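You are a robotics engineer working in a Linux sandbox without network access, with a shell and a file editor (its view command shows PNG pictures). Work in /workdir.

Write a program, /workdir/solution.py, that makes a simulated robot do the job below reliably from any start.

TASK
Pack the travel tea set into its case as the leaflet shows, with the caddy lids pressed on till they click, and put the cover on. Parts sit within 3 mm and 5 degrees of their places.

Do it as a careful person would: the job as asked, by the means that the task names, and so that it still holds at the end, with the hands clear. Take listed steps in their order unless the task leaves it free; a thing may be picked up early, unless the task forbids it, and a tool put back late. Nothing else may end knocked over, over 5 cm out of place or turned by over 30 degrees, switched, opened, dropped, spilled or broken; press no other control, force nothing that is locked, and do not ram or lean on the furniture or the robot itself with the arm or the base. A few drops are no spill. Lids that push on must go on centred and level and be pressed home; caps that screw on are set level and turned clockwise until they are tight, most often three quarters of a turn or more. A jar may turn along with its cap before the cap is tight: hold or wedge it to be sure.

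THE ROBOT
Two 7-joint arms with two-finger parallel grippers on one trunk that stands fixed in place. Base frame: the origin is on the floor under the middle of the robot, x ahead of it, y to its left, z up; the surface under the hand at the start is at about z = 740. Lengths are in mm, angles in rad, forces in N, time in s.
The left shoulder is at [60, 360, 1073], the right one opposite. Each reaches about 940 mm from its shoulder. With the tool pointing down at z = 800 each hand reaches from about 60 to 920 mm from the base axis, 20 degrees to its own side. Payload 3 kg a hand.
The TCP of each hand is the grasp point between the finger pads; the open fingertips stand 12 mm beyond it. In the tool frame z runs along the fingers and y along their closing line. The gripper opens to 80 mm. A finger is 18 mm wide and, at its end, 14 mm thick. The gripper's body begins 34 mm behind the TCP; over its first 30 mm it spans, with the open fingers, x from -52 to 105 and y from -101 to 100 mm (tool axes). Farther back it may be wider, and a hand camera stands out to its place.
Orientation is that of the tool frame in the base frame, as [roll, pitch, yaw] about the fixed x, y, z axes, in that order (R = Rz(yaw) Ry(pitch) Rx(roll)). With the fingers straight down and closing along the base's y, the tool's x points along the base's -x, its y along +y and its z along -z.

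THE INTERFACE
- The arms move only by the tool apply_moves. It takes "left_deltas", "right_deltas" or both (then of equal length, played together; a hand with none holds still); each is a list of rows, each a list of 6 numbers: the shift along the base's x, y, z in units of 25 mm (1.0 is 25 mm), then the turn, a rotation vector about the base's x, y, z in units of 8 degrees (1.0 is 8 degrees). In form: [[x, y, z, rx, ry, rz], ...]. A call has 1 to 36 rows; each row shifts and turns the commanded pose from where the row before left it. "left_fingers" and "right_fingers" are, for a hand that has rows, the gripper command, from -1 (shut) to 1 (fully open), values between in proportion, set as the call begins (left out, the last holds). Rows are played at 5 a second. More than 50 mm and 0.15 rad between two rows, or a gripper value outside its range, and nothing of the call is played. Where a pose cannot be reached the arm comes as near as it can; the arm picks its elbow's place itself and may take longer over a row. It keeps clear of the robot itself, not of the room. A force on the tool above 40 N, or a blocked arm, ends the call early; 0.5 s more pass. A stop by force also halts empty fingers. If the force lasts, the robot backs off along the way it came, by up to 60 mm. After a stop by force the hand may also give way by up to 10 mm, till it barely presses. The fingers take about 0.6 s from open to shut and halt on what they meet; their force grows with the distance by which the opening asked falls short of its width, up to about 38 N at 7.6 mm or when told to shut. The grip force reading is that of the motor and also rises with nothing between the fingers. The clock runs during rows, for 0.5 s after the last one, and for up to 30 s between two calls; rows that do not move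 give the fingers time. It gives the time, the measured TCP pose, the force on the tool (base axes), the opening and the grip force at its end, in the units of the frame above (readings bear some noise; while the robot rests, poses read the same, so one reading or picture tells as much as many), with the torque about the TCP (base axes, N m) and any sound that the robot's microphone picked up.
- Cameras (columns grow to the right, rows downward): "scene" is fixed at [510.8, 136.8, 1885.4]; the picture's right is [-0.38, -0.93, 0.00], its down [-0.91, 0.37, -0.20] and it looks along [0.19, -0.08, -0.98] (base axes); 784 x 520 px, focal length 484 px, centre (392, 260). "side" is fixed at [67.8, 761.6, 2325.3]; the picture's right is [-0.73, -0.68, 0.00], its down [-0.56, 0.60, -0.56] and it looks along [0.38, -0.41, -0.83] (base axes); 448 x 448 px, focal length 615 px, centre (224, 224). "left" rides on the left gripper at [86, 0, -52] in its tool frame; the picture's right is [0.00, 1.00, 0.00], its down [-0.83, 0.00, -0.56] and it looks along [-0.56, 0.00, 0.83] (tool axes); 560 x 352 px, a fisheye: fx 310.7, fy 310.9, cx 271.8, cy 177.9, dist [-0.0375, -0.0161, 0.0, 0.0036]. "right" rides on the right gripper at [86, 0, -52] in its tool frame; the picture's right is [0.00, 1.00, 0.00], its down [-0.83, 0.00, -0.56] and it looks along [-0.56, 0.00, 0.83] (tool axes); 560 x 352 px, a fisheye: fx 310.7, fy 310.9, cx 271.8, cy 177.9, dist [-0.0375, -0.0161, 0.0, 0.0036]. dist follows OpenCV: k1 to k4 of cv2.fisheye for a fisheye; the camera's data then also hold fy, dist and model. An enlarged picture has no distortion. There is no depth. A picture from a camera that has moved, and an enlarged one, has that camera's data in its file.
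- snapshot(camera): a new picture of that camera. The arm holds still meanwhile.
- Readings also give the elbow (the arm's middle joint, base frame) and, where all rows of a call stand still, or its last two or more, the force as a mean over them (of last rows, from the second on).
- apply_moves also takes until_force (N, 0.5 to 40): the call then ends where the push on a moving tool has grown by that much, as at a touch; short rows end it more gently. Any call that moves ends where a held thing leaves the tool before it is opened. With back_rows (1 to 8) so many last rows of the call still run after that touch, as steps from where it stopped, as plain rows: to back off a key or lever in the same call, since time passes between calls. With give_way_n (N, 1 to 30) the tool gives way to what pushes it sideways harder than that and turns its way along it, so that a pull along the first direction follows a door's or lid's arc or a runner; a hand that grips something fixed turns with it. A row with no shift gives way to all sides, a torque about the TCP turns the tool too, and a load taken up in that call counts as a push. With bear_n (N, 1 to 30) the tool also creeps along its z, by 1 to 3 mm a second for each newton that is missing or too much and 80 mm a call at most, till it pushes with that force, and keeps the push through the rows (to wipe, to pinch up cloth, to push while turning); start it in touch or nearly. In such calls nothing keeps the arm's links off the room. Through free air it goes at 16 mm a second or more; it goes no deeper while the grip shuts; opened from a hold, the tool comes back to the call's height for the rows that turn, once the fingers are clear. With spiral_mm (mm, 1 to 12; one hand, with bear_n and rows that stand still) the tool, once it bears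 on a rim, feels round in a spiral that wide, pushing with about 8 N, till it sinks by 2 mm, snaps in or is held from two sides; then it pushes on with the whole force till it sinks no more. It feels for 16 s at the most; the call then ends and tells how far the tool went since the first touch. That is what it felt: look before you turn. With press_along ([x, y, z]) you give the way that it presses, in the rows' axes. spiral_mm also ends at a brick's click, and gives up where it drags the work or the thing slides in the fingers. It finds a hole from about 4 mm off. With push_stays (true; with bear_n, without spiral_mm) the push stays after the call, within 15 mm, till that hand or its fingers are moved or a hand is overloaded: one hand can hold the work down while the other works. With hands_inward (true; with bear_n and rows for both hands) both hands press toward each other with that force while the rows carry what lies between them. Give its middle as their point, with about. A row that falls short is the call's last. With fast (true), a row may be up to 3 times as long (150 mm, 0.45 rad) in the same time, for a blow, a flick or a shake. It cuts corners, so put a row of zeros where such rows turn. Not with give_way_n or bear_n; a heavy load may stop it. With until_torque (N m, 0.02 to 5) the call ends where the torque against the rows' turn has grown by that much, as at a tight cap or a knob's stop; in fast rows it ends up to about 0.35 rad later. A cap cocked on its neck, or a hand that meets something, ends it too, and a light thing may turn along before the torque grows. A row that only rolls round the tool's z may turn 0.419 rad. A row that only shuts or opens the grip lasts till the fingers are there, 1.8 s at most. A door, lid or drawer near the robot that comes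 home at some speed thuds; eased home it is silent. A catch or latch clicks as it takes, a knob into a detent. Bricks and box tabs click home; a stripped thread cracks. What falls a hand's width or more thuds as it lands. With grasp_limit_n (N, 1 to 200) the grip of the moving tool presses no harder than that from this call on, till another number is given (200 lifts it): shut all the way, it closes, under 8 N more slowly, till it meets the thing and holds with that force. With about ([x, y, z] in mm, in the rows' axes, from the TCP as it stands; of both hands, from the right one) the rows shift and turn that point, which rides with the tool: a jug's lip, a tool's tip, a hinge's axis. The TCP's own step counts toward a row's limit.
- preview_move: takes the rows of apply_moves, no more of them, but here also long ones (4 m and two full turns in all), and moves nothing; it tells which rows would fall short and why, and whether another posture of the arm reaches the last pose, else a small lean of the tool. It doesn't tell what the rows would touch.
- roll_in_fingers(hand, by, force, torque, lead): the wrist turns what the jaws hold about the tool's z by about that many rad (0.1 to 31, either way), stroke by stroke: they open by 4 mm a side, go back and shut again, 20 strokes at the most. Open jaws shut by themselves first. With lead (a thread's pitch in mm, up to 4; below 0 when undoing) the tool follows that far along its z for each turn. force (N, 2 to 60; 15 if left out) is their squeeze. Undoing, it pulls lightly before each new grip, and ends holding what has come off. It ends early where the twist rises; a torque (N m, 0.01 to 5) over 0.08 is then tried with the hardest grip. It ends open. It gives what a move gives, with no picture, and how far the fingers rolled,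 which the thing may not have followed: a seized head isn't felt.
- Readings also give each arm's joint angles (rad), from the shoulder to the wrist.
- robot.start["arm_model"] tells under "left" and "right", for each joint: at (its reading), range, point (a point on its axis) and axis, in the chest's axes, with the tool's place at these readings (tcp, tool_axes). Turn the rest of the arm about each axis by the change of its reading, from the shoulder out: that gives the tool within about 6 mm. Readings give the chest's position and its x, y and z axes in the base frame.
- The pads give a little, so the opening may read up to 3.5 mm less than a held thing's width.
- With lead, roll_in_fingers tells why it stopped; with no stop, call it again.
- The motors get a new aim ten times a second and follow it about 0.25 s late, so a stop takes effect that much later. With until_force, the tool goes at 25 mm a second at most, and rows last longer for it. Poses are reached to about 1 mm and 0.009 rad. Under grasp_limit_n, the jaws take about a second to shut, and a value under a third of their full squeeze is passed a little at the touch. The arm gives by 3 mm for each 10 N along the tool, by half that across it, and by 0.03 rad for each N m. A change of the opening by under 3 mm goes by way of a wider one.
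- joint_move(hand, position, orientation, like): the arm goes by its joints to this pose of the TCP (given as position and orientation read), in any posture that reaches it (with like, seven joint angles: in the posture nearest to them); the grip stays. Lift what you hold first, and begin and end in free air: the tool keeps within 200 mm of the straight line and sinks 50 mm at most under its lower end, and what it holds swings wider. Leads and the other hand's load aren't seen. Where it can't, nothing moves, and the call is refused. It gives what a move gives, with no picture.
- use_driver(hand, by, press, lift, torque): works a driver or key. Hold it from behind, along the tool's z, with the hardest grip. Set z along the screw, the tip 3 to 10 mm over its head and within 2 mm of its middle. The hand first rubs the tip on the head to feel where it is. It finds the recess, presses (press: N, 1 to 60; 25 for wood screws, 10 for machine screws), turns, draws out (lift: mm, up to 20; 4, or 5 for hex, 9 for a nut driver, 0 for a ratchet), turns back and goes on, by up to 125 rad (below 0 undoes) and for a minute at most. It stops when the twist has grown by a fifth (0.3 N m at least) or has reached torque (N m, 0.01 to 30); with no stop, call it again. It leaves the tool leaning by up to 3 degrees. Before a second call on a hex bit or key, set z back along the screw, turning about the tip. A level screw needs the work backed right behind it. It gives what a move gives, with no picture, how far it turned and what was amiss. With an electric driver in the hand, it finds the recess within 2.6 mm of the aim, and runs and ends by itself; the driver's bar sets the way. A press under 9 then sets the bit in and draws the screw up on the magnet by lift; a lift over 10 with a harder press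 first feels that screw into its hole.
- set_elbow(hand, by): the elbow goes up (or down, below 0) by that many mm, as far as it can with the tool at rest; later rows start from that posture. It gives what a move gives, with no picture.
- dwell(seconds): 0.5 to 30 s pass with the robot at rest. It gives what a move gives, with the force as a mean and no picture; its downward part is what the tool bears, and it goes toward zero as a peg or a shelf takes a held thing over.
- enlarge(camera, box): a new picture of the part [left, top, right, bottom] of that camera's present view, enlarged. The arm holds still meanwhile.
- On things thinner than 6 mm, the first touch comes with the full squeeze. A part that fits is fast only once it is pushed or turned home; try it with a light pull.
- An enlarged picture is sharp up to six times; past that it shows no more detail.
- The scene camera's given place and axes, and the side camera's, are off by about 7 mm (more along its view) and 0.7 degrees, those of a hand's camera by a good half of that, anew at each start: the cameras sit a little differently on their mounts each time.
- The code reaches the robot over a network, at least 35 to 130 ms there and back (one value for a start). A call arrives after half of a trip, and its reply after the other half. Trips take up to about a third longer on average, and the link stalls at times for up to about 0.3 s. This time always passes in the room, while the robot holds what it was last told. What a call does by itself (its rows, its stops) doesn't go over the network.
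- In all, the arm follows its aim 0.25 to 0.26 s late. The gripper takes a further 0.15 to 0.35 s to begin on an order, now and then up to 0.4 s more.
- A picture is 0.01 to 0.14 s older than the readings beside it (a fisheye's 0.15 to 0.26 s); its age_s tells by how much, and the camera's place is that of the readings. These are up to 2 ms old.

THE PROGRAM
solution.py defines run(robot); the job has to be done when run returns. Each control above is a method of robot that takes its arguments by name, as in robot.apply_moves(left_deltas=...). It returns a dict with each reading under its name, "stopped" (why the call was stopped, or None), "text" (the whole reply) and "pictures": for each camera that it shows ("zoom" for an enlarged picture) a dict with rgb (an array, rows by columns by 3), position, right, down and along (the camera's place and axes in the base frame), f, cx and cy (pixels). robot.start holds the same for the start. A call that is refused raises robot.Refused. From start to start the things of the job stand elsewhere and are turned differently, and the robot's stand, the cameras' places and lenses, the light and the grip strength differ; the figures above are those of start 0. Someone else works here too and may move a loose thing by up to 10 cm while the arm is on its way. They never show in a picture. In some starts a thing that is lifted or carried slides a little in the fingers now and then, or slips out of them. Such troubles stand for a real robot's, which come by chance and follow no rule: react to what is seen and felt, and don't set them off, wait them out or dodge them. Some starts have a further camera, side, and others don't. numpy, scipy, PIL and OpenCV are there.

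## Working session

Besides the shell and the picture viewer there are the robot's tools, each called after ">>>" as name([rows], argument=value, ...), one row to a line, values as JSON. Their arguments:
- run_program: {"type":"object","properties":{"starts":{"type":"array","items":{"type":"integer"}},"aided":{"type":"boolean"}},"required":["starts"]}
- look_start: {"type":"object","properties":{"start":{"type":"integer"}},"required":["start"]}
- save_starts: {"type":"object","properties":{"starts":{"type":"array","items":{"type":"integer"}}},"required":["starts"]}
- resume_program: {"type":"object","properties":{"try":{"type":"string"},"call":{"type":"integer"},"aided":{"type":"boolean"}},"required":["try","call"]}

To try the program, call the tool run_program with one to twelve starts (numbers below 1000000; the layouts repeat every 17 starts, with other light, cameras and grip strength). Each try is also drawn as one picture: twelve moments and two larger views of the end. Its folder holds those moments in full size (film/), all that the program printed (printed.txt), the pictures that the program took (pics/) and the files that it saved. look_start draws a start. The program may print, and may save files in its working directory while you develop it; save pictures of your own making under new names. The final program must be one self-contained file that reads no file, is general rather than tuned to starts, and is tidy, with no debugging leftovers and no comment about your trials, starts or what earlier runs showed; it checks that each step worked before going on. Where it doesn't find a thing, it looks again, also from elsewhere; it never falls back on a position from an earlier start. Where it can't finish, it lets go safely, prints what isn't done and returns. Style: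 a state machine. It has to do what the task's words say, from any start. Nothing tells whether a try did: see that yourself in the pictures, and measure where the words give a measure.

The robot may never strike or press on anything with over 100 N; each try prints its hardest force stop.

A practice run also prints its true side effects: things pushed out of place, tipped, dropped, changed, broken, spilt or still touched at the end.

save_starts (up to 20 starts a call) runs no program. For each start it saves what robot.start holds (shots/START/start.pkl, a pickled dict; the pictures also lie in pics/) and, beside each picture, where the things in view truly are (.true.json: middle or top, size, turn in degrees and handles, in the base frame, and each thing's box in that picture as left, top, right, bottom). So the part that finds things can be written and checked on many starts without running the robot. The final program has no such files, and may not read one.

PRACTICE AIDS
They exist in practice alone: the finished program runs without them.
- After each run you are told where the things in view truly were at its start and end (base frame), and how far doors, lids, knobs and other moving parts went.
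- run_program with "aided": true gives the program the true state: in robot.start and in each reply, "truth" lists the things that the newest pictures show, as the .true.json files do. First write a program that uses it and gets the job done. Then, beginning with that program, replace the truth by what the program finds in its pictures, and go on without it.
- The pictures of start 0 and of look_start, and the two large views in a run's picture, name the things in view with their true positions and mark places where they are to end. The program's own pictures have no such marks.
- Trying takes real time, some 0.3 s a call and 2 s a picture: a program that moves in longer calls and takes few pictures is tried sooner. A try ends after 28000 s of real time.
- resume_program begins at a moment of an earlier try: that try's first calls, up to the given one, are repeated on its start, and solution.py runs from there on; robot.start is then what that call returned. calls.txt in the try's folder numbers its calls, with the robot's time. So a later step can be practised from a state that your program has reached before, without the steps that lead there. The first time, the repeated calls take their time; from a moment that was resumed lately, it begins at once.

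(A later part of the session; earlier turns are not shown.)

```bash
cd /workdir && ls && wc -l src/*.py && cat mk.sh && ls dev && cat dev/drop.py && cat dev/wrap.py
```

```text
__pycache__
dev
mk.sh
pics
runs
shots
solution.py
src
src_018
start0
tmp
   438 src/a_shapes.py
   262 src/b_vision.py
   222 src/c_search.py
   227 src/d_robot.py
   189 src/e_plan.py
   685 src/f_job.py
  2023 total
#!/bin/bash
cd /workdir; cat src/*.py ${1:+dev/$1.py} ${2:+dev/$2.py} > solution.py; python -m py_compile solution.py && wc -l solution.py
calib0.py
calib1.py
calib2.py
chk_posture.py
col.py
drop.py
drv1.py
drv2.py
drv3.py
drv4.py
drv5.py
drv6.py
drv7.py
drvR.py
fk0.py
fv.py
lg.sh
lib.py
mont.py
p1.py
probe_lib.py
rect.py
rect2.py
st.py
sv.py
t1.py
t2.py
t3.py
t4.py
t5.py
t6.py
t7.py
tune.py
vis0.py
wrap.py
# dev only: lets things fall on purpose, to practise the recovery
import random as _random
_DROP = dict(p=0.6, again=0.0, seen=set(), last=None, kinds=None)
_move = Arm.move
_travel = Job.travel
def _tv(self, arm, target, opening=None):
    held = self.held if self.plan and arm is self.arm else None
    key = self.slot.name if self.slot else held and held.kind.name
    if held and held.kind is not COVER and _D["state"] == "carry" and (not _DROP["kinds"] or held.kind in _DROP["kinds"]) and _random.random() < (_DROP["again"] if key in _DROP["seen"] else _DROP["p"]):
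        _DROP["seen"].add(key)
        def mv(a, *stops, opening=None, stride=32.0, rest=2):
            poses = a.route(stops, stride); rows = [difference(q, p) / ROW_UNITS for p, q in zip(poses, poses[1:])] + [np.zeros(6)] * 4
            k = _random.randint(1, min(len(rows) - 4, 35)); a.apply(rows[:k]); a.apply(rows[k:k + 4], a.width + 9); a.apply(np.zeros((3, 6)), 0.0)
            _DROP["last"] = held; _w("  DROPPED", held.kind.name, k, len(rows))
            raise Trouble("dropped on purpose")
        Arm.move = mv
        try: _travel(self, arm, target, opening)
        finally: Arm.move = _move
    if held: _DROP["seen"].add(key)
    _travel(self, arm, target, opening)
Job.travel = _tv


# ======================= DEV WRAPPER (not part of the final program)
import os, time as _time, pickle as _pickle, traceback as _tb, builtins as _bi
np.set_printoptions(precision=1, suppress=True, linewidth=200)
_log = open("log.txt", "w", buffering=1)
def _w(*a): _bi.print(*a, file=_log)
def print(*a): _w("##", *a)
_D = dict(n=0, truth=None, job=None, fits=0)
_call = Rig.call
def _c(self, control, **k):
    r = _call(self, control, **k); _D["n"] += 1
    if r.get("truth"):
        _D["truth"] = r["truth"]; _open_truth.write(repr((_D["n"], r["truth"])) + "\n")
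        if k.get("camera") == "scene" and control == "snapshot":
            for x in r["truth"]:
                c = np.array(x.get("centre", x.get("top", (0, 0, 0))), float); old = _D.setdefault("seen", {}).setdefault(x["name"], [])
                if _D["n"] > 4 and old and min(norm(c - o) for o in old) > 5 and not (_D["job"] and _D["job"].case and overlaps(Thing(CUP, upright(*c)), [_D["job"].case]) and x["name"] != "tea case"): _w("  TRUTH new place", x["name"], c)
                old.append(c)
    if control not in ("enlarge", "snapshot"):
        for a in self.arms:
            if f"{a.name}_deltas" in k or k.get("hand") == a.name:
                rows = np.array(k.get(f"{a.name}_deltas", np.zeros((1, 6))))
                o = {x: v for x, v in k.items() if "deltas" not in x}
                snd = [l for l in r["text"].split("\n") if "sound" in l.lower() or "heard" in l.lower() or "micro" in l.lower()]
                _w(f"  c{_D['n']} t{r['t']:.1f} {a.name[0]} n{len(rows)} d{rows.sum(0)[:3]*25} -> {a.pose[:3,3]} ytl{a.split(a.pose)[3:]/DEG} F{np.array(a.reading('contact_force'))} w{a.width} g{a.reading('gripper_force')}", o or "", (r["stopped"] or "").replace("stopped in ", "STOP ")[:70], snd or "")
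                extra = [l for l in r["text"].split("\n") if l.strip() and not l.startswith(("left", "right", "chest", "t:", "truth"))]
                if extra: _open_text.write(f"--- c{_D['n']} {a.reading('joint angles')}\n" + "\n".join(extra)[:900] + "\n")
                if extra and not r["stopped"] and not snd: _w("    TEXT", " | ".join(extra)[:200])
    for cam, data in r.get("pictures", {}).items(): data["call"] = _D["n"]
    return r
_open_truth = open("truth.txt", "w", buffering=1)
_open_text = open("texts.txt", "w", buffering=1)
Rig.call = _c
_refit = Job.refit
def _rf(self, thing, views, *a, **k):
    before = thing.pose.copy(); others = self.others(thing)
    state = dict(kind=thing.kind.name, pose=before, others=[(o.kind.name, o.pose.copy()) for o in others], args=a, kw=k,
                 views=[(dict(v.data, rgb=cv2.imencode(".png", v.data["rgb"])[1]), v.axes, v.eye, [(b.kind.solids[0].low, b.kind.solids[0].high, b.pose) for b in v.blockers]) for v in views])
    ok = _refit(self, thing, views, *a, **k); d = difference(thing.pose, before); _D["fits"] += 1
    state.update(ok=ok, after=thing.pose.copy()); tag = f"f{_D['fits']:03d}_{_D.get('state','')}_{thing.kind.name.replace(' ','_')}"
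    _pickle.dump(state, open(tag + ".pkl", "wb"))
    _w(f"  {tag} c{views[0].data.get('call')} ok={ok} m{thing.match:.2f} at{thing.position} yaw{yaw_of(thing.pose)/DEG:.2f} lean{lean_of(thing.pose)/DEG:.1f} moved{d[:3]} {d[3:]/DEG}" + (" free{} {} m{:.2f}>{:.2f}".format(self.last_change[0][:3], self.last_change[0][3:]/DEG, *self.last_change[1:]) if ok else ""))
    return ok
Job.refit = _rf
def _dump(self, name):
    if self.case: _pickle.dump(dict(table=self.table, top=self.table_top, mounts=self.rig.mounts, case=self.case.pose, loose=[(t.kind.name, t.pose) for t in self.loose],
        packed=[s.thing.pose if s.thing else None for s in self.slots]), open(f"s{_D['n']:03d}_{name}.pkl", "wb"))
_pan = Rig.panorama
def _pn(self, *a, **k):
    v = _pan(self, *a, **k); _pickle.dump((dict(v.data, rgb=cv2.imencode(".png", v.data["rgb"])[1]), self.mounts["scene"]), open(f"p{_D['n']:03d}.pkl", "wb")); return v
Rig.panorama = _pn
def _state(name):
    f = getattr(Job, name)
    def g(self):
        _D["state"] = name; _D["job"] = self; t = _time.process_time()
        _w(f"{name.upper()} {self.slot.name if self.slot else ''}")
        if name == "grasp" and _D["truth"] and not os.environ.get("NOSNAP"): self.rig.call("snapshot", camera="scene")
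        if name == "survey" or name == "recover": _dump(self, name)
        r = f(self)
        if name == "choose" and self.plan and r is not State.FINISH:
            _w(f"  plan {self.plan.arm.name} {self.plan.thing.kind.name} at{self.plan.thing.position} to{self.plan.goal[:3,3]} cost{self.plan.cost:.1f} {self.plan.manner.name} grasp{self.plan.grasp[:3,3]} open{self.plan.opening} cpu{_time.process_time()-t:.1f}")
        if name == "calibrate": _w("  case", self.case.position.round(2).tolist(), yaw_of(self.case.pose)/DEG, {k: np.r_[v[:3], v[3:]/DEG].round(2).tolist() for k, v in self.rig.mounts.items()})
        if name == "survey": _w("  " + "; ".join(f"{t.kind.name} {t.position} {yaw_of(t.pose)/DEG:.0f} m{t.match:.2f}" for t in self.loose))
        if name in ("verify", "inspect"): _dump(self, name)
        return r
    setattr(Job, name, g)
for _s in State:
    if _s is not State.DONE: _state(_s.name.lower())
def run(robot):
    _pickle.dump({k: v for k, v in robot.start.items()}, open("start.pkl", "wb"))
    try: Job(robot).run()
    except Exception:
        _w(_tb.format_exc()); _bi.print(_tb.format_exc()[-700:])
```

```bash
cd /workdir && cat src/f_job.py
```

```text
# ---------------------------------------------------------------- the job

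TABLE = 740.0       # about; it is measured by touch
FINGERTIP = np.array([0.0, 0.0, 12.0])
TOLERANCE = (3.0, 5 * DEG)
EASY_REACH = 855.0  # from a shoulder, along the table
PATIENCE = 14       # so many plans and troubles in a row, with nothing packed in between, end the job


@dataclass(eq=False)
class Slot:
    """A place in the case, as the leaflet shows it."""
    step: int
    name: str
    kind: Kind
    place: tuple            # x, y and z in the case's frame
    host: "Slot" = None     # the slot whose thing it rests on
    play: float = 0.0       # how far off its host's middle it may be set
    thing: Thing = None     # what has been packed there
    corrections: int = 0    # how often it was set anew


def leaflet_slots():
    """The places in the order in which they are filled."""
    def pocket(step, name, kind, key):
        return Slot(step, name, kind, (*POCKETS[key][:2], POCKET_FLOOR))

    def on(step, name, kind, host, height, play=0.0):
        return Slot(step, name, kind, tuple(np.add(host.place, UP * height)), host, play)

    cups = [pocket(3, f"lower cup {i}", CUP, f"cup {i}") for i in (1, 2, 3)]
    blue, red = pocket(5, "blue caddy", BLUE_CADDY, "blue"), pocket(5, "red caddy", RED_CADDY, "red")
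    pitcher, teapot = pocket(7, "pitcher", PITCHER, "pitcher"), pocket(7, "teapot", TEAPOT, "teapot")
    infuser = on(8, "infuser", INFUSER, teapot, 15.5, 0.7)
    return [Slot(2, "scoop", SCOOP, (np.mean(SCOOP_SLOT[:2]), np.mean(SCOOP_SLOT[2:]), SLOT_FLOOR)), *cups,
            *(on(4, f"upper cup {i}", CUP, cup, 9.0, 1.0) for i, cup in enumerate(cups, 1)), blue, red,
            *(on(6, f"lid of the {tin.name}", CADDY_LID, tin, 50.0) for tin in (blue, red)), pitcher, teapot,
            on(8, "strainer", STRAINER, pitcher, 40.0, 0.6), infuser,
            on(9, "teapot lid", TEAPOT_LID, infuser, 37.5, 0.7), Slot(10, "cover", COVER, (0, 0, CASE_RIM))]


class State(Enum):
    CALIBRATE = auto()
    SURVEY = auto()
    LOCATE = auto()
    CHOOSE = auto()
    APPROACH = auto()
    GRASP = auto()
    TUG = auto()
    DRAG = auto()
    CARRY = auto()
    SEAT = auto()
    RELEASE = auto()
    PRESS = auto()
    VERIFY = auto()
    INSPECT = auto()
    RECOVER = auto()
    PUT_BACK = auto()
    FINISH = auto()
    DONE = auto()


def surroundings(point, radius, height):
    return np.vstack([circle(*point[:2], point[2] + z, radius, radius / 3)[0] for z in (0, height)])


class Job:
    """The state machine. Each state is a method that returns the next state, or raises Trouble."""

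    def __init__(self, robot):
        self.rig, self.slots, self.table = Rig(robot), leaflet_slots(), TABLE
        self.case, self.loose, self.newcomers = None, [], []
        self.search = self.first_view = self.table_top = None
        self.slot = self.plan = self.held = None
        self.patience, self.clicked, self.inspected = PATIENCE, False, False

    def run(self, state=State.CALIBRATE):
        while state is not State.DONE:
            try:
                state = getattr(self, state.name.lower())()
            except (Trouble, self.rig.robot.Refused) as trouble:
                print(f"{state.name.lower()}: {trouble}")
                self.patience -= 1
                if state is State.FINISH:
                    state = State.DONE
                else:
                    state = State.RECOVER if self.patience > 0 else State.FINISH
        left = [slot.name for slot in self.slots if not slot.thing or self.misfit(slot, slot.thing) > 1]
        print("Not done: " + ", ".join(left) if left else "The tea set is packed and the cover is on.")

    # ---- what is where

    @property
    def arm(self):
        return self.plan.arm

    @property
    def idle_arm(self):
        return next(arm for arm in self.rig.arms if arm is not self.arm)

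    def nearest_arm(self, point):
        return min(self.rig.arms, key=lambda arm: norm(arm.shoulder - point))

    def open_slots(self):
        return [slot for slot in self.slots if not slot.thing]

    def packed(self):
        return [slot.thing for slot in self.slots if slot.thing]

    def others(self, *but):
        return [thing for thing in [self.case, *self.packed(), *self.loose] if thing and thing not in but]

    def missing(self):
        wanted = [slot.kind for slot in self.open_slots()]
        for thing in self.loose:
            wanted.remove(thing.kind)
        return wanted

    def is_holding(self):
        return bool(self.held) and self.arm.width > 5 and self.arm.reading("gripper_force") > 3

    def stands_on_table(self, thing):
        return lean_of(thing.pose) < 6 * DEG and thing.position[2] < self.table + 3

    def misfit(self, slot, thing):
        """How far the thing is from the slot's place, as a share of what is allowed."""
        miss = inverse(self.case.pose @ upright(*slot.place)) @ thing.pose
        turn = abs(wrap(yaw_of(miss), thing.kind.period)) if thing.kind.period else 0.0
        return max(norm(miss[:3, 3]) / TOLERANCE[0], max(lean_of(miss), turn) / TOLERANCE[1])

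    def goal(self, slot):
        """The slot's place, or the nearest to it that its host allows."""
        goal = self.case.pose @ upright(*slot.place)
        if slot.host and slot.host.thing:
            aside = (carry(slot.host.thing.pose, UP * slot.host.kind.height) - goal[:3, 3]) * (1, 1, 0)
            goal = shifted(goal, unit(aside) * max(norm(aside) - slot.play, 0))
        return goal

    def destination(self):
        """The held thing's goal, turned as planned."""
        if not self.slot:
            return self.plan.goal
        goal = self.goal(self.slot)
        spin = yaw_of(self.plan.goal) - yaw_of(goal)
        period = self.held.kind.period
        return goal @ upright(0, 0, 0, spin - wrap(spin, period) if period else spin)

    def place(self, thing, pose):
        """Notes a thing's new pose; the case takes its contents along."""
        if thing is self.case:
            for content in self.packed():
                content.pose = pose @ inverse(thing.pose) @ content.pose
        thing.pose = pose

    def refit(self, thing, views, reach=4.0, give=np.inf, axes=np.eye(3)[:2]):
        """Fits a thing anew within reach of its known pose along two axes. Returns whether it is there.

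        It keeps its height and its lean, unless the pictures put them off by more than give (mm or 1.5 degrees each).
        """
        others = self.others(thing)
        near, far = Thing(thing.kind, thing.pose), Thing(thing.kind, thing.pose)
        slide(far, views[0], others, reach, max(0.5, reach / 8), axes)
        best = near if fit_well(near, views, others) > fit_well(far, views, others) - 0.02 else far
        free = Thing(thing.kind, best.pose)
        if fit(free, views, others, FREE, (3.0, 2.0, 1.2, 0.7, 0.5)) < 0.42 and best.match < 0.42:
            return False
        change = difference(free.pose, best.pose)
        self.last_change = (change, best.match, free.match)
        if max(abs(change[2]), norm(change[3:5]) / (1.5 * DEG)) > give and free.match > best.match + 0.03 * give:
            best = free
        self.place(thing, best.pose)
        thing.match = best.match
        return True

    def find_case_again(self, search):
        """Follows the case if it has been moved."""
        if self.refit(self.case, [search.view], 8.0):
            return
        for guess in search.guesses(CASE):
            turn = wrap(yaw_of(guess) - yaw_of(self.case.pose), np.pi)
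            self.place(self.case, upright(*guess[:3, 3], yaw_of(self.case.pose) + turn))
            moved = Thing(CASE, self.case.pose)
            search.settle(moved, self.packed())
            self.place(self.case, moved.pose)
            if self.refit(self.case, [search.view]):
                return
        raise Trouble("the case is not in sight")

    # ---- plans

    def planner(self, thing, others=None, manner=Manner.LIFT):
        return Planner(self.rig.arms, thing, others or self.others(thing), self.table, manner)

    def detour(self, thing, spots, goal, later):
        """A move of the thing to one of the spots, from where the later planner takes it to the goal."""
        lift = self.planner(thing).by_way_of(spots, goal, later)
        if lift and lift.cost < 12 or not thing.kind.mouth or not self.stands_on_table(thing):
            return lift
        return cheapest([lift, self.planner(thing, manner=Manner.HOOK).by_way_of(spots, goal, later)])

    def spots(self, thing):
        """Upright poses on the table, those first that are near the thing and near a shoulder."""
        def effort(spot):
            return norm(spot - thing.position) + min(norm(spot[:2] - arm.shoulder[:2]) for arm in self.rig.arms) / 2

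        places = [spot for spot in workspace_grid(self.table, 25.0).reshape(-1, 3)
                  if cv2.pointPolygonTest(self.table_top, tuple(spot[:2]), True) > 0]
        turns = [0] if not thing.kind.period else range(0, 360, 30) if thing.toppled else [0, -25, 25, -50, 50]
        return [upright(*spot, yaw_of(thing.pose) + turn * DEG) for spot in sorted(places, key=effort) for turn in turns]

    def candidates(self, slot):
        goal = self.goal(slot)[:3, 3]
        return sorted((thing for thing in self.loose if thing.kind is slot.kind), key=lambda t: norm(t.position - goal))

    def early_plan(self):
        """A move of the teapot, if the tall caddies, once in the case, would bar the way to it."""
        slot = next(slot for slot in self.slots if slot.kind is TEAPOT)
        earlier = [s for s in self.slots[:self.slots.index(slot)] if not s.thing]
        if [s.kind for s in earlier[:2]] != [BLUE_CADDY, RED_CADDY]:
            return None
        teapot, goal = self.candidates(slot)[0], self.goal(slot)
        staying = [thing for thing in self.others(teapot) if thing not in self.loose
                   or all(thing.kind is not s.kind for s in earlier)]
        later = self.planner(teapot, staying + [Thing(s.kind, self.goal(s)) for s in earlier])
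        late = later.direct(goal) or later.by_way_of(self.spots(teapot), goal, later)
        if late and late.cost < 16:
            return None
        early = self.detour(teapot, self.spots(teapot), goal, later)
        return early if early and (not late or early.cost < late.cost - 2) else None

    def turning_plan(self, thing):
        """A move that lays a fallen thing on its side in such a way that it can be stood up next."""
        planner, kind = self.planner(thing), thing.kind
        places = list(planner.vacant(self.spots(thing), 35))
        lying = Thing(kind, make_pose(matrix=rot((0, kind.lying * DEG, 0))))
        lying = shifted(lying.pose, -np.r_[lying.middle[:2], lying.skin()[:, 2].min()])
        turns = (0,) if kind.period else np.arange(0, 360, 45) * DEG
        spots = [place @ upright(0, 0, 0, turn) @ lying for place in places for turn in turns]
        return planner.by_way_of(spots, places[0], planner) if places else None

    def clearing_plan(self, thing):
        """A move that takes the thing's nearest neighbour out of the way."""
        for other in sorted(self.loose, key=lambda other: norm(other.position - thing.position)):
            if other is not thing and other.kind is not COVER and norm(other.position - thing.position) < 150:
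                goal = self.goal(next(slot for slot in self.open_slots() if slot.kind is other.kind))
                spots = [spot for spot in self.spots(other) if norm(spot[:3, 3] - thing.position) > 210]
                plan = self.detour(other, spots, goal, self.planner(other))
                if plan:
                    return plan
        return None

    def case_plan(self):
        """A tug on the case, if it stands so far out that a place in it is hard to reach."""
        slots = self.open_slots()
        places = np.array([slot.place for slot in slots])
        shoulders = np.array([self.nearest_arm(self.candidates(slot)[0].position).shoulder for slot in slots])

        def stretch(pose):
            return norm((carry(pose, places) - shoulders)[:, :2]).max()

        if stretch(self.case.pose) < EASY_REACH + 12 or any(slot.thing for slot in self.slots[1:4]):
            return None
        planner = self.planner(self.case, self.loose, Manner.TUG)
        steps = [np.array([x, y, 0, 0, 0, turn * DEG]) for x in range(-130, 1, 10) for y in range(-60, 61, 10)
                 for turn in (0, -6, 6, -12, 12)]
        goals = (nudged(self.case.pose, step) for step in sorted(steps, key=lambda s: norm(s[:2]) + 50 * abs(s[5])))
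        plans = (planner.direct(goal) for goal in goals if stretch(goal) < EASY_REACH)
        return next(filter(None, plans), None)

    def drag_plan(self, cover):
        """A pull on the cover's top that brings its handle within reach."""
        arm = self.nearest_arm(cover.position)
        inward = (arm.shoulder - cover.position) * (1, 1, 0)
        axes = tool_axes(arm.bearing(cover.position), -26 * DEG)
        tool = make_pose(cover.position + 74 * unit(inward) + UP * COVER_TOP - axes @ FINGERTIP, axes)
        if norm(inward) < 880 or not arm.reaches(tool):
            return None
        goal = shifted(cover.pose, inward - 850 * unit(inward))
        return Plan(arm, cover, goal, inverse(cover.pose) @ tool, 0.0, Manner.DRAG, 0.0)

    def best_move(self, pairs, due):
        """For pairs of a thing and a slot: the best plan, and its slot if it ends there."""
        options = [(self.planner(thing).direct(self.goal(slot)), slot) for thing, slot in pairs if slot in due]
        plan, target = min((option for option in options if option[0]), key=lambda o: o[0].cost, default=(None, None))
        thing, slot = pairs[0]
        if thing.kind is COVER:
            detour = None if plan else self.drag_plan(thing)
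        elif plan and plan.cost < 12 and not thing.toppled:
            detour = None
        else:
            detour = self.detour(thing, self.spots(thing), self.goal(slot), self.planner(thing))
            if not (plan or detour):
                detour = thing.toppled and self.turning_plan(thing) or self.clearing_plan(thing)
        if detour and (not plan or thing.toppled or detour.cost < plan.cost):
            return detour, None
        if not plan:
            raise Trouble(f"no way to take the {slot.name}")
        return plan, target

    # ---- moves and looks

    def travel(self, arm, target, opening=None):
        """Up, across and down to the target, high enough for the hand and what it holds."""
        held = self.held if self.plan and arm is self.arm else None
        relief = Relief(self.others(held), self.table)
        points = hand_points(arm.width if held else FULL_OPENING)
        if held:
            points = np.vstack([points, carry(inverse(self.plan.grasp), held.kind.skin)])
        stops, path = arm.way(arm.pose, target, bool(held) and held.kind is COVER)
        level = (path[:, 2, 3] + relief.rise(path, points, 16)).max() + 12
< truncated lines 313-402 >
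...y([(720, 380, 0), (900, 340, 0), (850, 60, 0)]) * (1, arm.side, 0) + UP * self.table:
                viewpoint = arm.viewpoint(target, 380.0, tool_axes(arm.bearing(target), 15 * DEG))
                if self.missing() and viewpoint is not None:
                    arm.swing(viewpoint, rest=2)
                    view = self.rig.look(arm.name, surroundings(target, 230.0, 60.0))
                    self.loose += Search(view, self.table).find(self.missing(), self.others())

    # ---- the states

    def calibrate(self):
        """Finds the case, and on it the table's height and the corrections of the cameras' mounts."""
        self.park(*self.rig.arms)
        scene = View(self.rig.call("snapshot", camera="scene")["pictures"]["scene"], self.rig.mounts["scene"])
        guesses = Search(scene, self.table).guesses(CASE)
        if not guesses:
            raise Trouble("the case is not in sight")
        case, mounts = Thing(CASE, guesses[0]), self.rig.mounts
        for arm in self.rig.arms:
            views = self.views_of_case(arm, case, ((-40, -8, 0, 0, 280), (10, 0, -22, -110, 270), (10, 0, 22, 110, 270),
                                                   (90, 0, 14 * arm.side, 0, 260), (160, 18, 0, 0, 230)))
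            for height_is_known in (False, True) if arm is self.rig.arms[0] else (True,):
                slack = [30, 30, 1e-6 if height_is_known else 5, 1e-6, 1e-6, 0.1]
                mount, misfit = calibrate(views, case, [], mounts[arm.name], slack)
                if misfit > 1.0 or len(views) < 3:
                    raise Trouble(f"the {arm.name} camera's views of the case do not agree")
                if not height_is_known:
                    self.table = case.pose[2, 3] = self.touch_cork(arm, case)
            mounts[arm.name] = mount
            self.park(arm)
        view = self.rig.panorama(case.middle + 1.3 * (case.skin() - case.middle))
        mounts["scene"], misfit = calibrate([view], case, [], mounts["scene"], np.full(6, 1e-6))
        if misfit > 1.0:
            raise Trouble("the scene camera's view of the case does not agree")
        self.case = case
        return State.SURVEY

    def survey(self):
        """Finds the case, and the things that stand on the table."""
        self.park(*self.rig.arms)
        view = self.rig.panorama(workspace_grid(self.table, 20.0).reshape(-1, 3))
        untouched = [thing for thing in self.loose if not self.plan or thing is not self.plan.thing]
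        self.search, self.loose = Search(view, self.table), []
        self.find_case_again(self.search)
        self.loose = self.search.find(self.missing(), self.others())
        if self.first_view is None:
            self.first_view, untouched = view, self.loose
            self.table_top = cv2.convexHull(np.float32([thing.position[:2] for thing in self.others()]))
        self.newcomers = [thing for thing in self.loose if thing.kind is not COVER
                          and all(norm(thing.position - old.position) > 4 for old in untouched)]
        return State.LOCATE if self.newcomers or self.missing() else State.CHOOSE

    def locate(self):
        """Looks closely at what has turned up in a new place, and for what is missing: it may have fallen over."""
        for thing in self.newcomers:
            self.loose.remove(thing)
            self.examine(thing.kind, thing.middle, [thing.pose])
        for kind in self.missing():
            for site in strange_sites(kind, self.search, self.first_view, self.others()):
                if self.examine(kind, site, []):
                    break
        self.look_for_missing()
        return State.CHOOSE

    def choose(self):
        """Plans a move: of what has fallen, or the easiest of the leaflet's next step, or one that makes way."""
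        waiting, self.slot, self.plan = self.open_slots(), None, None
        self.patience -= 1
        if not waiting or self.patience < 0:
            return State.FINISH
        due = list({slot.kind: slot for slot in reversed(waiting) if slot.step == waiting[0].step}.values())[::-1]
        pairs = [(thing, next(slot for slot in waiting if slot.kind is thing.kind)) for thing in self.loose
                 if not self.stands_on_table(thing)][:1]
        if not pairs and waiting[0].kind is COVER and not self.inspected:
            return State.INSPECT
        if not pairs and not self.missing():
            self.plan = self.case_plan() or self.early_plan()
        pairs = pairs or [(thing, slot) for slot in due for thing in self.candidates(slot)[:2]]
        if not pairs:
            raise Trouble(f"the {due[0].name} is not in sight")
        if not self.plan:
            self.plan, self.slot = self.best_move(pairs, due)
        return State.APPROACH

    def approach(self):
        """Hovers over the thing and measures where it is."""
        arm, thing = self.arm, self.plan.thing
        self.park(self.idle_arm)
        self.travel(arm, self.over(thing, thing.pose @ self.plan.grasp, 45), self.plan.opening)
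        view, before = self.look_at(thing, 20.0), thing.pose
        if thing.kind in (TEAPOT, PITCHER) and self.stands_on_table(thing):
            orient(thing, view, self.others(thing), 8)
        if not self.refit(thing, [view], 8.0, 4.0):
            raise Trouble(f"the {thing.kind.name} is not where it was")
        if norm(difference(thing.pose, before)[3:]) > 8 * DEG:
            return State.CHOOSE
        return State.DRAG if self.plan.manner is Manner.DRAG else State.GRASP

    def grasp(self):
        """Comes down and takes hold of the thing."""
        arm, thing, plan = self.arm, self.plan.thing, self.plan
        pick = thing.pose @ plan.grasp
        above = self.over(thing, pick, 16)
        arm.move(above)
        arm.trim(above, tolerance=0.8, tries=2)
        if arm.play([pick], 8.0, until_force=7.0):
            raise Trouble(f"the fingers met something beside the {thing.kind.name}")
        arm.trim(pick, tolerance=0.8, tries=2)
        plan.pick, plan.grasp, self.held = arm.pose, inverse(thing.pose) @ arm.pose, thing
        if plan.manner is Manner.HOOK:
            arm.grip(2 * np.sqrt(thing.kind.mouth[0] ** 2 - 7 ** 2) - 26, 6)
            return State.TUG
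        arm.grip(0.0, 6, grasp_limit_n=thing.kind.squeeze)
        width = arm.width
        if not (self.is_holding() and (thing.toppled or -6 < width - thing.kind.width < 3.5)):
            self.let_go()
            raise Trouble(f"the fingers closed to {width:.0f} mm on the {thing.kind.name}")
        return State.CARRY if plan.manner is Manner.LIFT else State.TUG

    def tug(self):
        """Slides a thing that the fingers reach only by its near side."""
        arm, thing = self.arm, self.held
        stopped = arm.play([shifted(self.plan.goal, UP / 2) @ self.plan.grasp], 6.0, until_force=12.0)
        moved = arm.pose @ inverse(self.plan.grasp)
        self.place(thing, upright(*moved[:2, 3], self.table, yaw_of(moved)))
        if stopped:
            self.let_go()
            raise Trouble(f"the {thing.kind.name} did not slide freely")
        return State.RELEASE

    def drag(self):
        """Presses the shut fingers on the cover's top and draws it nearer."""
        arm, cover = self.arm, self.plan.thing
        touch, pull = cover.pose @ self.plan.grasp, self.plan.goal[:3, 3] - cover.position
        arm.move(shifted(touch, UP * 16))
        if not arm.play([shifted(touch, -UP * 4)], 3.0, until_force=4.0):
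            raise Trouble("the cover's top is not where it was seen")
        count = int(norm(pull) / 5) + 1
        arm.apply([np.r_[pull / count, 0, 0, 0] / ROW_UNITS] * count, bear_n=14.0, press_along=[0, 0, -1])
        arm.move(shifted(arm.pose, UP * 60))
        return State.SURVEY

    def carry(self):
        """Brings the thing over its place, and measures both."""
        arm, thing, goal = self.arm, self.held, self.destination()
        self.travel(arm, self.raised(goal, 30, 20) if thing.kind is COVER else self.raised(goal, 8, 14))
        height = arm.pose[2, 3] - goal[2, 3] + 10
        view = self.watch_case() if thing.kind is COVER else self.look_around(goal[:3, 3], 85.0, height)
        self.plan.attempts += 1
        thing.pose = arm.pose @ inverse(self.plan.grasp)
        give, pads = 0.0 if thing.kind is COVER else 1.2, arm.pose[:3, [0, 2]].T
        there = self.refit(thing, [view], 4.0, give)
        if not there or thing.match < 0.6:
            there = self.refit(thing, [view], 16.0, give, pads)
        if not (there and self.is_holding()):
            raise Trouble(f"the {thing.kind.name} is not in the fingers as it was")
        self.plan.grasp = inverse(thing.pose) @ arm.pose
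        if self.slot and not self.refit(self.case, [view]):
            raise Trouble("the case is not where it was")
        if self.slot and self.slot.host:
            host, axes = self.slot.host.thing, self.slot.host.thing.pose[:3, :3]
            self.refit(host, [view], 2.0)
            host.pose = make_pose(host.position, axes)
        return State.SEAT

    def seat(self):
        """Lowers the thing until it sits; on a rim, it feels for the opening."""
        arm, thing, goal = self.arm, self.held, self.destination()
        foot = inverse(self.plan.grasp)[:3, 3]

        def short():
            return carry(arm.pose, foot)[2] - goal[2, 3]

        def lower(to):
            return arm.play([shifted(arm.pose, UP * (to - short()))], 5.0, until_force=6.0)

        if self.slot:
            if arm.play([self.raised(goal, 3, 3)], 16.0, until_force=8.0):
                raise Trouble(f"the {thing.kind.name} met something over its place")
            arm.trim(self.raised(goal, 3, 3), foot, turn=(0.25 if thing.kind is COVER else 0.9) * DEG)
            if self.slot.play and not lower(3.0):
                arm.trim(shifted(goal, UP * 3) @ self.plan.grasp, foot, turn=2 * DEG, tries=2)
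        else:
            arm.move(self.raised(goal, 8, 14))
        lower(-2.5 if self.slot else -5.0)
        self.clicked = bool(self.rig.readings["heard"])
        allowed = 2.2 if self.slot and thing.kind is not CADDY_LID else 6.5
        if short() > allowed and self.slot and self.is_holding():
            print("spiral at", round(short(), 1))
            arm.apply(np.zeros((2, 6)), bear_n=9.0, spiral_mm=3.0, press_along=[0, 0, -1])
            self.clicked = bool(self.rig.readings["heard"])
        print(self.slot and self.slot.name, "short", round(short(), 1))
        if short() > allowed:
            raise Trouble(f"the {thing.kind.name} stopped {short():.0f} mm short of its place")
        thing.pose = goal
        return State.RELEASE

    def release(self):
        self.let_go()
        return State.PRESS if self.slot and self.slot.kind is CADDY_LID and not self.clicked else State.VERIFY

    def press(self):
        """Presses a caddy lid home with the shut fingers."""
        arm, lid = self.arm, self.plan.thing
        home = make_pose(carry(lid.pose, UP * lid.kind.height) + FINGERTIP, tool_axes(arm.split(arm.pose)[3]))
        arm.move(shifted(home, UP * 14), opening=0.0, rest=3)
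        arm.trim(shifted(home, UP * 14), FINGERTIP, 0.7)
        arm.play([shifted(arm.pose, -UP * 29)], 2.0, until_force=36.0)
        clicked, left = self.rig.readings["heard"], arm.pose[2, 3] - home[2, 3]
        print("press", clicked, round(left, 1))
        arm.move(shifted(home, UP * 45), opening=60.0, rest=2)
        if not clicked and left > 2.0:
            raise Trouble("the caddy lid did not click")
        return State.VERIFY

    def verify(self):
        """Looks whether the thing sits in its place; one that is off stays loose and is set anew."""
        thing, slot = self.plan.thing, self.slot
        view = self.watch_case() if thing.kind is COVER else self.look_at(thing, max(75.0 - thing.kind.radius, 20.0))
        if slot and thing.kind is not COVER:
            self.refit(self.case, [view])
        if not self.refit(thing, [view], 4.0 if self.plan.manner is Manner.LIFT else 12.0, 2.0):
            raise Trouble(f"the {thing.kind.name} is not where it was put")
        if not slot:
            return State.CHOOSE
        miss = inverse(self.case.pose @ upright(*slot.place)) @ thing.pose
        print(slot.name, miss[:3, 3].round(1), round(lean_of(miss) / DEG, 1), round(yaw_of(miss) / DEG, 1), round(thing.match, 2))
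        if self.misfit(slot, thing) > (1.0 if thing.kind in (CADDY_LID, COVER) else 0.8) and slot.corrections < 2:
            print("correct", slot.name)
            slot.corrections += 1
        else:
            self.loose.remove(thing)
            slot.thing, self.patience = thing, PATIENCE
        return State.CHOOSE

    def inspect(self):
        """Looks over the contents before the cover hides them; what has left its place is packed again."""
        arm, hosts = self.rig.arms[0], [slot.host for slot in self.slots]
        self.park(*self.rig.arms[1:])
        views = self.views_of_case(arm, self.case, ((160, 18, 0, 0, 240), (10, 0, 0, 0, 270)))
        if not self.refit(self.case, views):
            raise Trouble("the case is not where it was")
        self.inspected = True
        for slot in self.slots:
            if slot.thing and slot not in hosts:
                there = self.refit(slot.thing, views, 3.0, 2.0)
                print("inspect", slot.name, there, round(slot.thing.match, 2), round(self.misfit(slot, slot.thing), 2))
                if not there or self.misfit(slot, slot.thing) > 1 and slot.corrections < 2:
                    self.loose += [slot.thing] if there else []
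                    slot.thing, self.inspected = None, False
                    slot.corrections += 1
        if self.missing():
            raise Trouble("not in the case: " + ", ".join(kind.name for kind in self.missing()))
        return State.CHOOSE

    def recover(self):
        """Tries once more to seat what is still held, or else puts it back; frees an empty hand."""
        if self.held and self.plan.manner is not Manner.LIFT:
            self.let_go()
        if self.is_holding():
            return State.CARRY if self.plan.attempts < 2 and self.patience > 1 else State.PUT_BACK
        self.held = None
        for arm in self.rig.arms:
            if arm.pose[2, 3] < HIGH - 20:
                arm.move(shifted(arm.pose, UP * 60), stride=20.0)
        return State.SURVEY if self.case else State.CALIBRATE

    def put_back(self):
        """Sets the held thing down where it was taken."""
        self.travel(self.arm, shifted(self.plan.pick, UP * 25))
        self.arm.play([shifted(self.plan.pick, -UP * 4)], 5.0, until_force=6.0)
        self.held.pose = self.arm.pose @ inverse(self.plan.grasp)
        self.let_go()
        return State.SURVEY

    def finish(self):
        """Leaves the hands empty and clear."""
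        if self.is_holding():
            self.put_back()
        self.park(*self.rig.arms)
        return State.DONE


def run(robot):
    Job(robot).run()
```

```bash
cd /workdir && sed -n 305,405p src/f_job.py
```

```text
        """Up, across and down to the target, high enough for the hand and what it holds."""
        held = self.held if self.plan and arm is self.arm else None
        relief = Relief(self.others(held), self.table)
        points = hand_points(arm.width if held else FULL_OPENING)
        if held:
            points = np.vstack([points, carry(inverse(self.plan.grasp), held.kind.skin)])
        stops, path = arm.way(arm.pose, target, bool(held) and held.kind is COVER)
        level = (path[:, 2, 3] + relief.rise(path, points, 16)).max() + 12
        stops = [shifted(stop, UP * max(level - stop[2, 3], 0)) for stop in stops]
        arm.move(*stops, target, opening=opening, stride=32.0 if held else 46.0, rest=2)

    def park(self, *arms):
        for arm in arms:
            if norm(arm.pose[:3, 3] - arm.home()[:3, 3]) > 20:
                arm.swing(arm.home(), opening=FULL_OPENING, rest=0)

    def let_go(self):
        """Frees the fingers and draws them straight up."""
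        arm, thing = self.arm, self.plan.thing
        width = arm.width + 0.6 if self.is_holding() else self.plan.opening - thing.kind.spread
        arm.grip(0.0 if self.plan.manner is Manner.HOOK else max(width, thing.kind.width) + thing.kind.spread)
        self.held = None
        rise = self.over(thing, arm.pose, 45)[2, 3] - arm.pose[2, 3]
        arm.move(shifted(arm.pose, UP * max(rise, 10)), stride=20.0, rest=2)

    def over(self, thing, pose, clearance):
        """The tool pose raised until the TCP stands that far over the thing's top."""
        return shifted(pose, UP * (thing.skin()[:, 2].max() + clearance - pose[2, 3]))

    def raised(self, goal, margin, clearance):
        """The tool pose at which the held thing hangs that far over all that is within the margin of its goal."""
        rise = Relief(self.others(self.held), self.table).rise(goal, self.held.kind.skin, margin)
        return shifted(goal, UP * (rise + clearance)) @ self.plan.grasp

    def look_around(self, point, radius, height):
        return self.rig.look(self.arm.name, surroundings(point, radius, height))

    def look_at(self, thing, margin):
        skin = thing.skin()
        foot = np.r_[thing.middle[:2], skin[:, 2].min()]
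        return self.look_around(foot, norm(skin[:, :2] - foot[:2]).max() + margin, np.ptp(skin[:, 2]))

    def watch_case(self):
        """A view of the case, and of the cover over it, from the idle hand."""
        arm, middle = self.idle_arm, self.case.position + UP * 50
        viewpoint = arm.viewpoint(middle, 420.0, tool_axes(-arm.side * 45 * DEG, -15 * DEG))
        if viewpoint is not None and norm(viewpoint[:3, 3] - arm.pose[:3, 3]) > 15:
            arm.swing(viewpoint, opening=FULL_OPENING, rest=2)
        return self.rig.look(arm.name, surroundings(self.case.position, 175.0, 170.0))

    def views_of_case(self, arm, case, stands):
        """Pictures of the case; a stand is the hand's turn, tilt and lean, its aim aside and its distance."""
        views = []
        for turn, tilt, lean, aside, distance in stands:
            axes = tool_axes(arm.bearing(case.position) - arm.side * turn * DEG, tilt * DEG, lean * DEG)
            pose = arm.viewpoint(case.position + UP * CASE_TOP + aside * axes[:, 1] * (1, 1, 0), distance, axes)
            if pose is not None:
                arm.swing(pose, opening=FULL_OPENING, rest=2)
                views.append(self.rig.look(arm.name, case.middle + 1.2 * (case.skin() - case.middle)))
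        return views

    def touch_cork(self, arm, case):
        """The height of the table, from a touch on the nearest corner of the case's cork."""
        corners = carry(case.pose, np.array([(x, y, CASE_TOP) for x in (-122, 122) for y in (-78, 78)]))
        point = corners[norm(corners - arm.shoulder).argmin()]
        for tilt in np.arange(0, -25, -6) * DEG:
            pose = make_pose(point + UP * (FINGERTIP[2] + 10), tool_axes(arm.bearing(point), tilt))
            if arm.reaches(pose, 8):
                break
        arm.move(shifted(arm.drawn_in(pose, 760), UP * 130), shifted(pose, UP * 90), pose, opening=0.0)
        touched = arm.play([shifted(pose, -UP * 16)], 1.3, until_force=4.0)
        height = carry(arm.pose, finger_points(0.0))[:, 2].min() - CASE_TOP
        if not touched or abs(height - case.position[2]) > 5:
            raise Trouble("the cork is not where it was seen")
        return height

    def examine(self, kind, site, guesses):
        """Looks at a site from several sides for a thing of the kind, however it lies. Returns whether it is there."""
        arm, views = self.nearest_arm(site), [self.search.view]
        self.park(*(other for other in self.rig.arms if other is not arm))
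        for turn, tilt in np.array([(-40, 0), (20, 28), (90, 0)]) * DEG:
            viewpoint = arm.viewpoint(site, 260.0, tool_axes(arm.bearing(site) - arm.side * turn, tilt))
            if viewpoint is not None:
                arm.swing(viewpoint, opening=FULL_OPENING, rest=2)
                views.append(self.rig.look(arm.name, surroundings(site - UP * 40, 90.0, 90.0)))
        places = [self.case.pose @ upright(*slot.place) for slot in self.slots]
        guesses = guesses + [place for place in places if norm(place[:2, 3] - site[:2]) < 50]
        thing = find_fallen(kind, site, views, self.others(), self.table, guesses)
        if thing and self.stands_on_table(thing):
            thing.pose = upright(*thing.middle[:2], self.table, yaw_of(thing.pose))
        self.loose += [thing] if thing else []
        return bool(thing)

    def look_for_missing(self):
        """Searches the table from the hands' cameras for what the scene camera did not show."""
        for arm in self.rig.arms if self.missing() else ():
            self.park(*(other for other in self.rig.arms if other is not arm))
            for target in np.array([(720, 380, 0), (900, 340, 0), (850, 60, 0)]) * (1, arm.side, 0) + UP * self.table:
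                viewpoint = arm.viewpoint(target, 380.0, tool_axes(arm.bearing(target), 15 * DEG))
                if self.missing() and viewpoint is not None:
                    arm.swing(viewpoint, rest=2)
```

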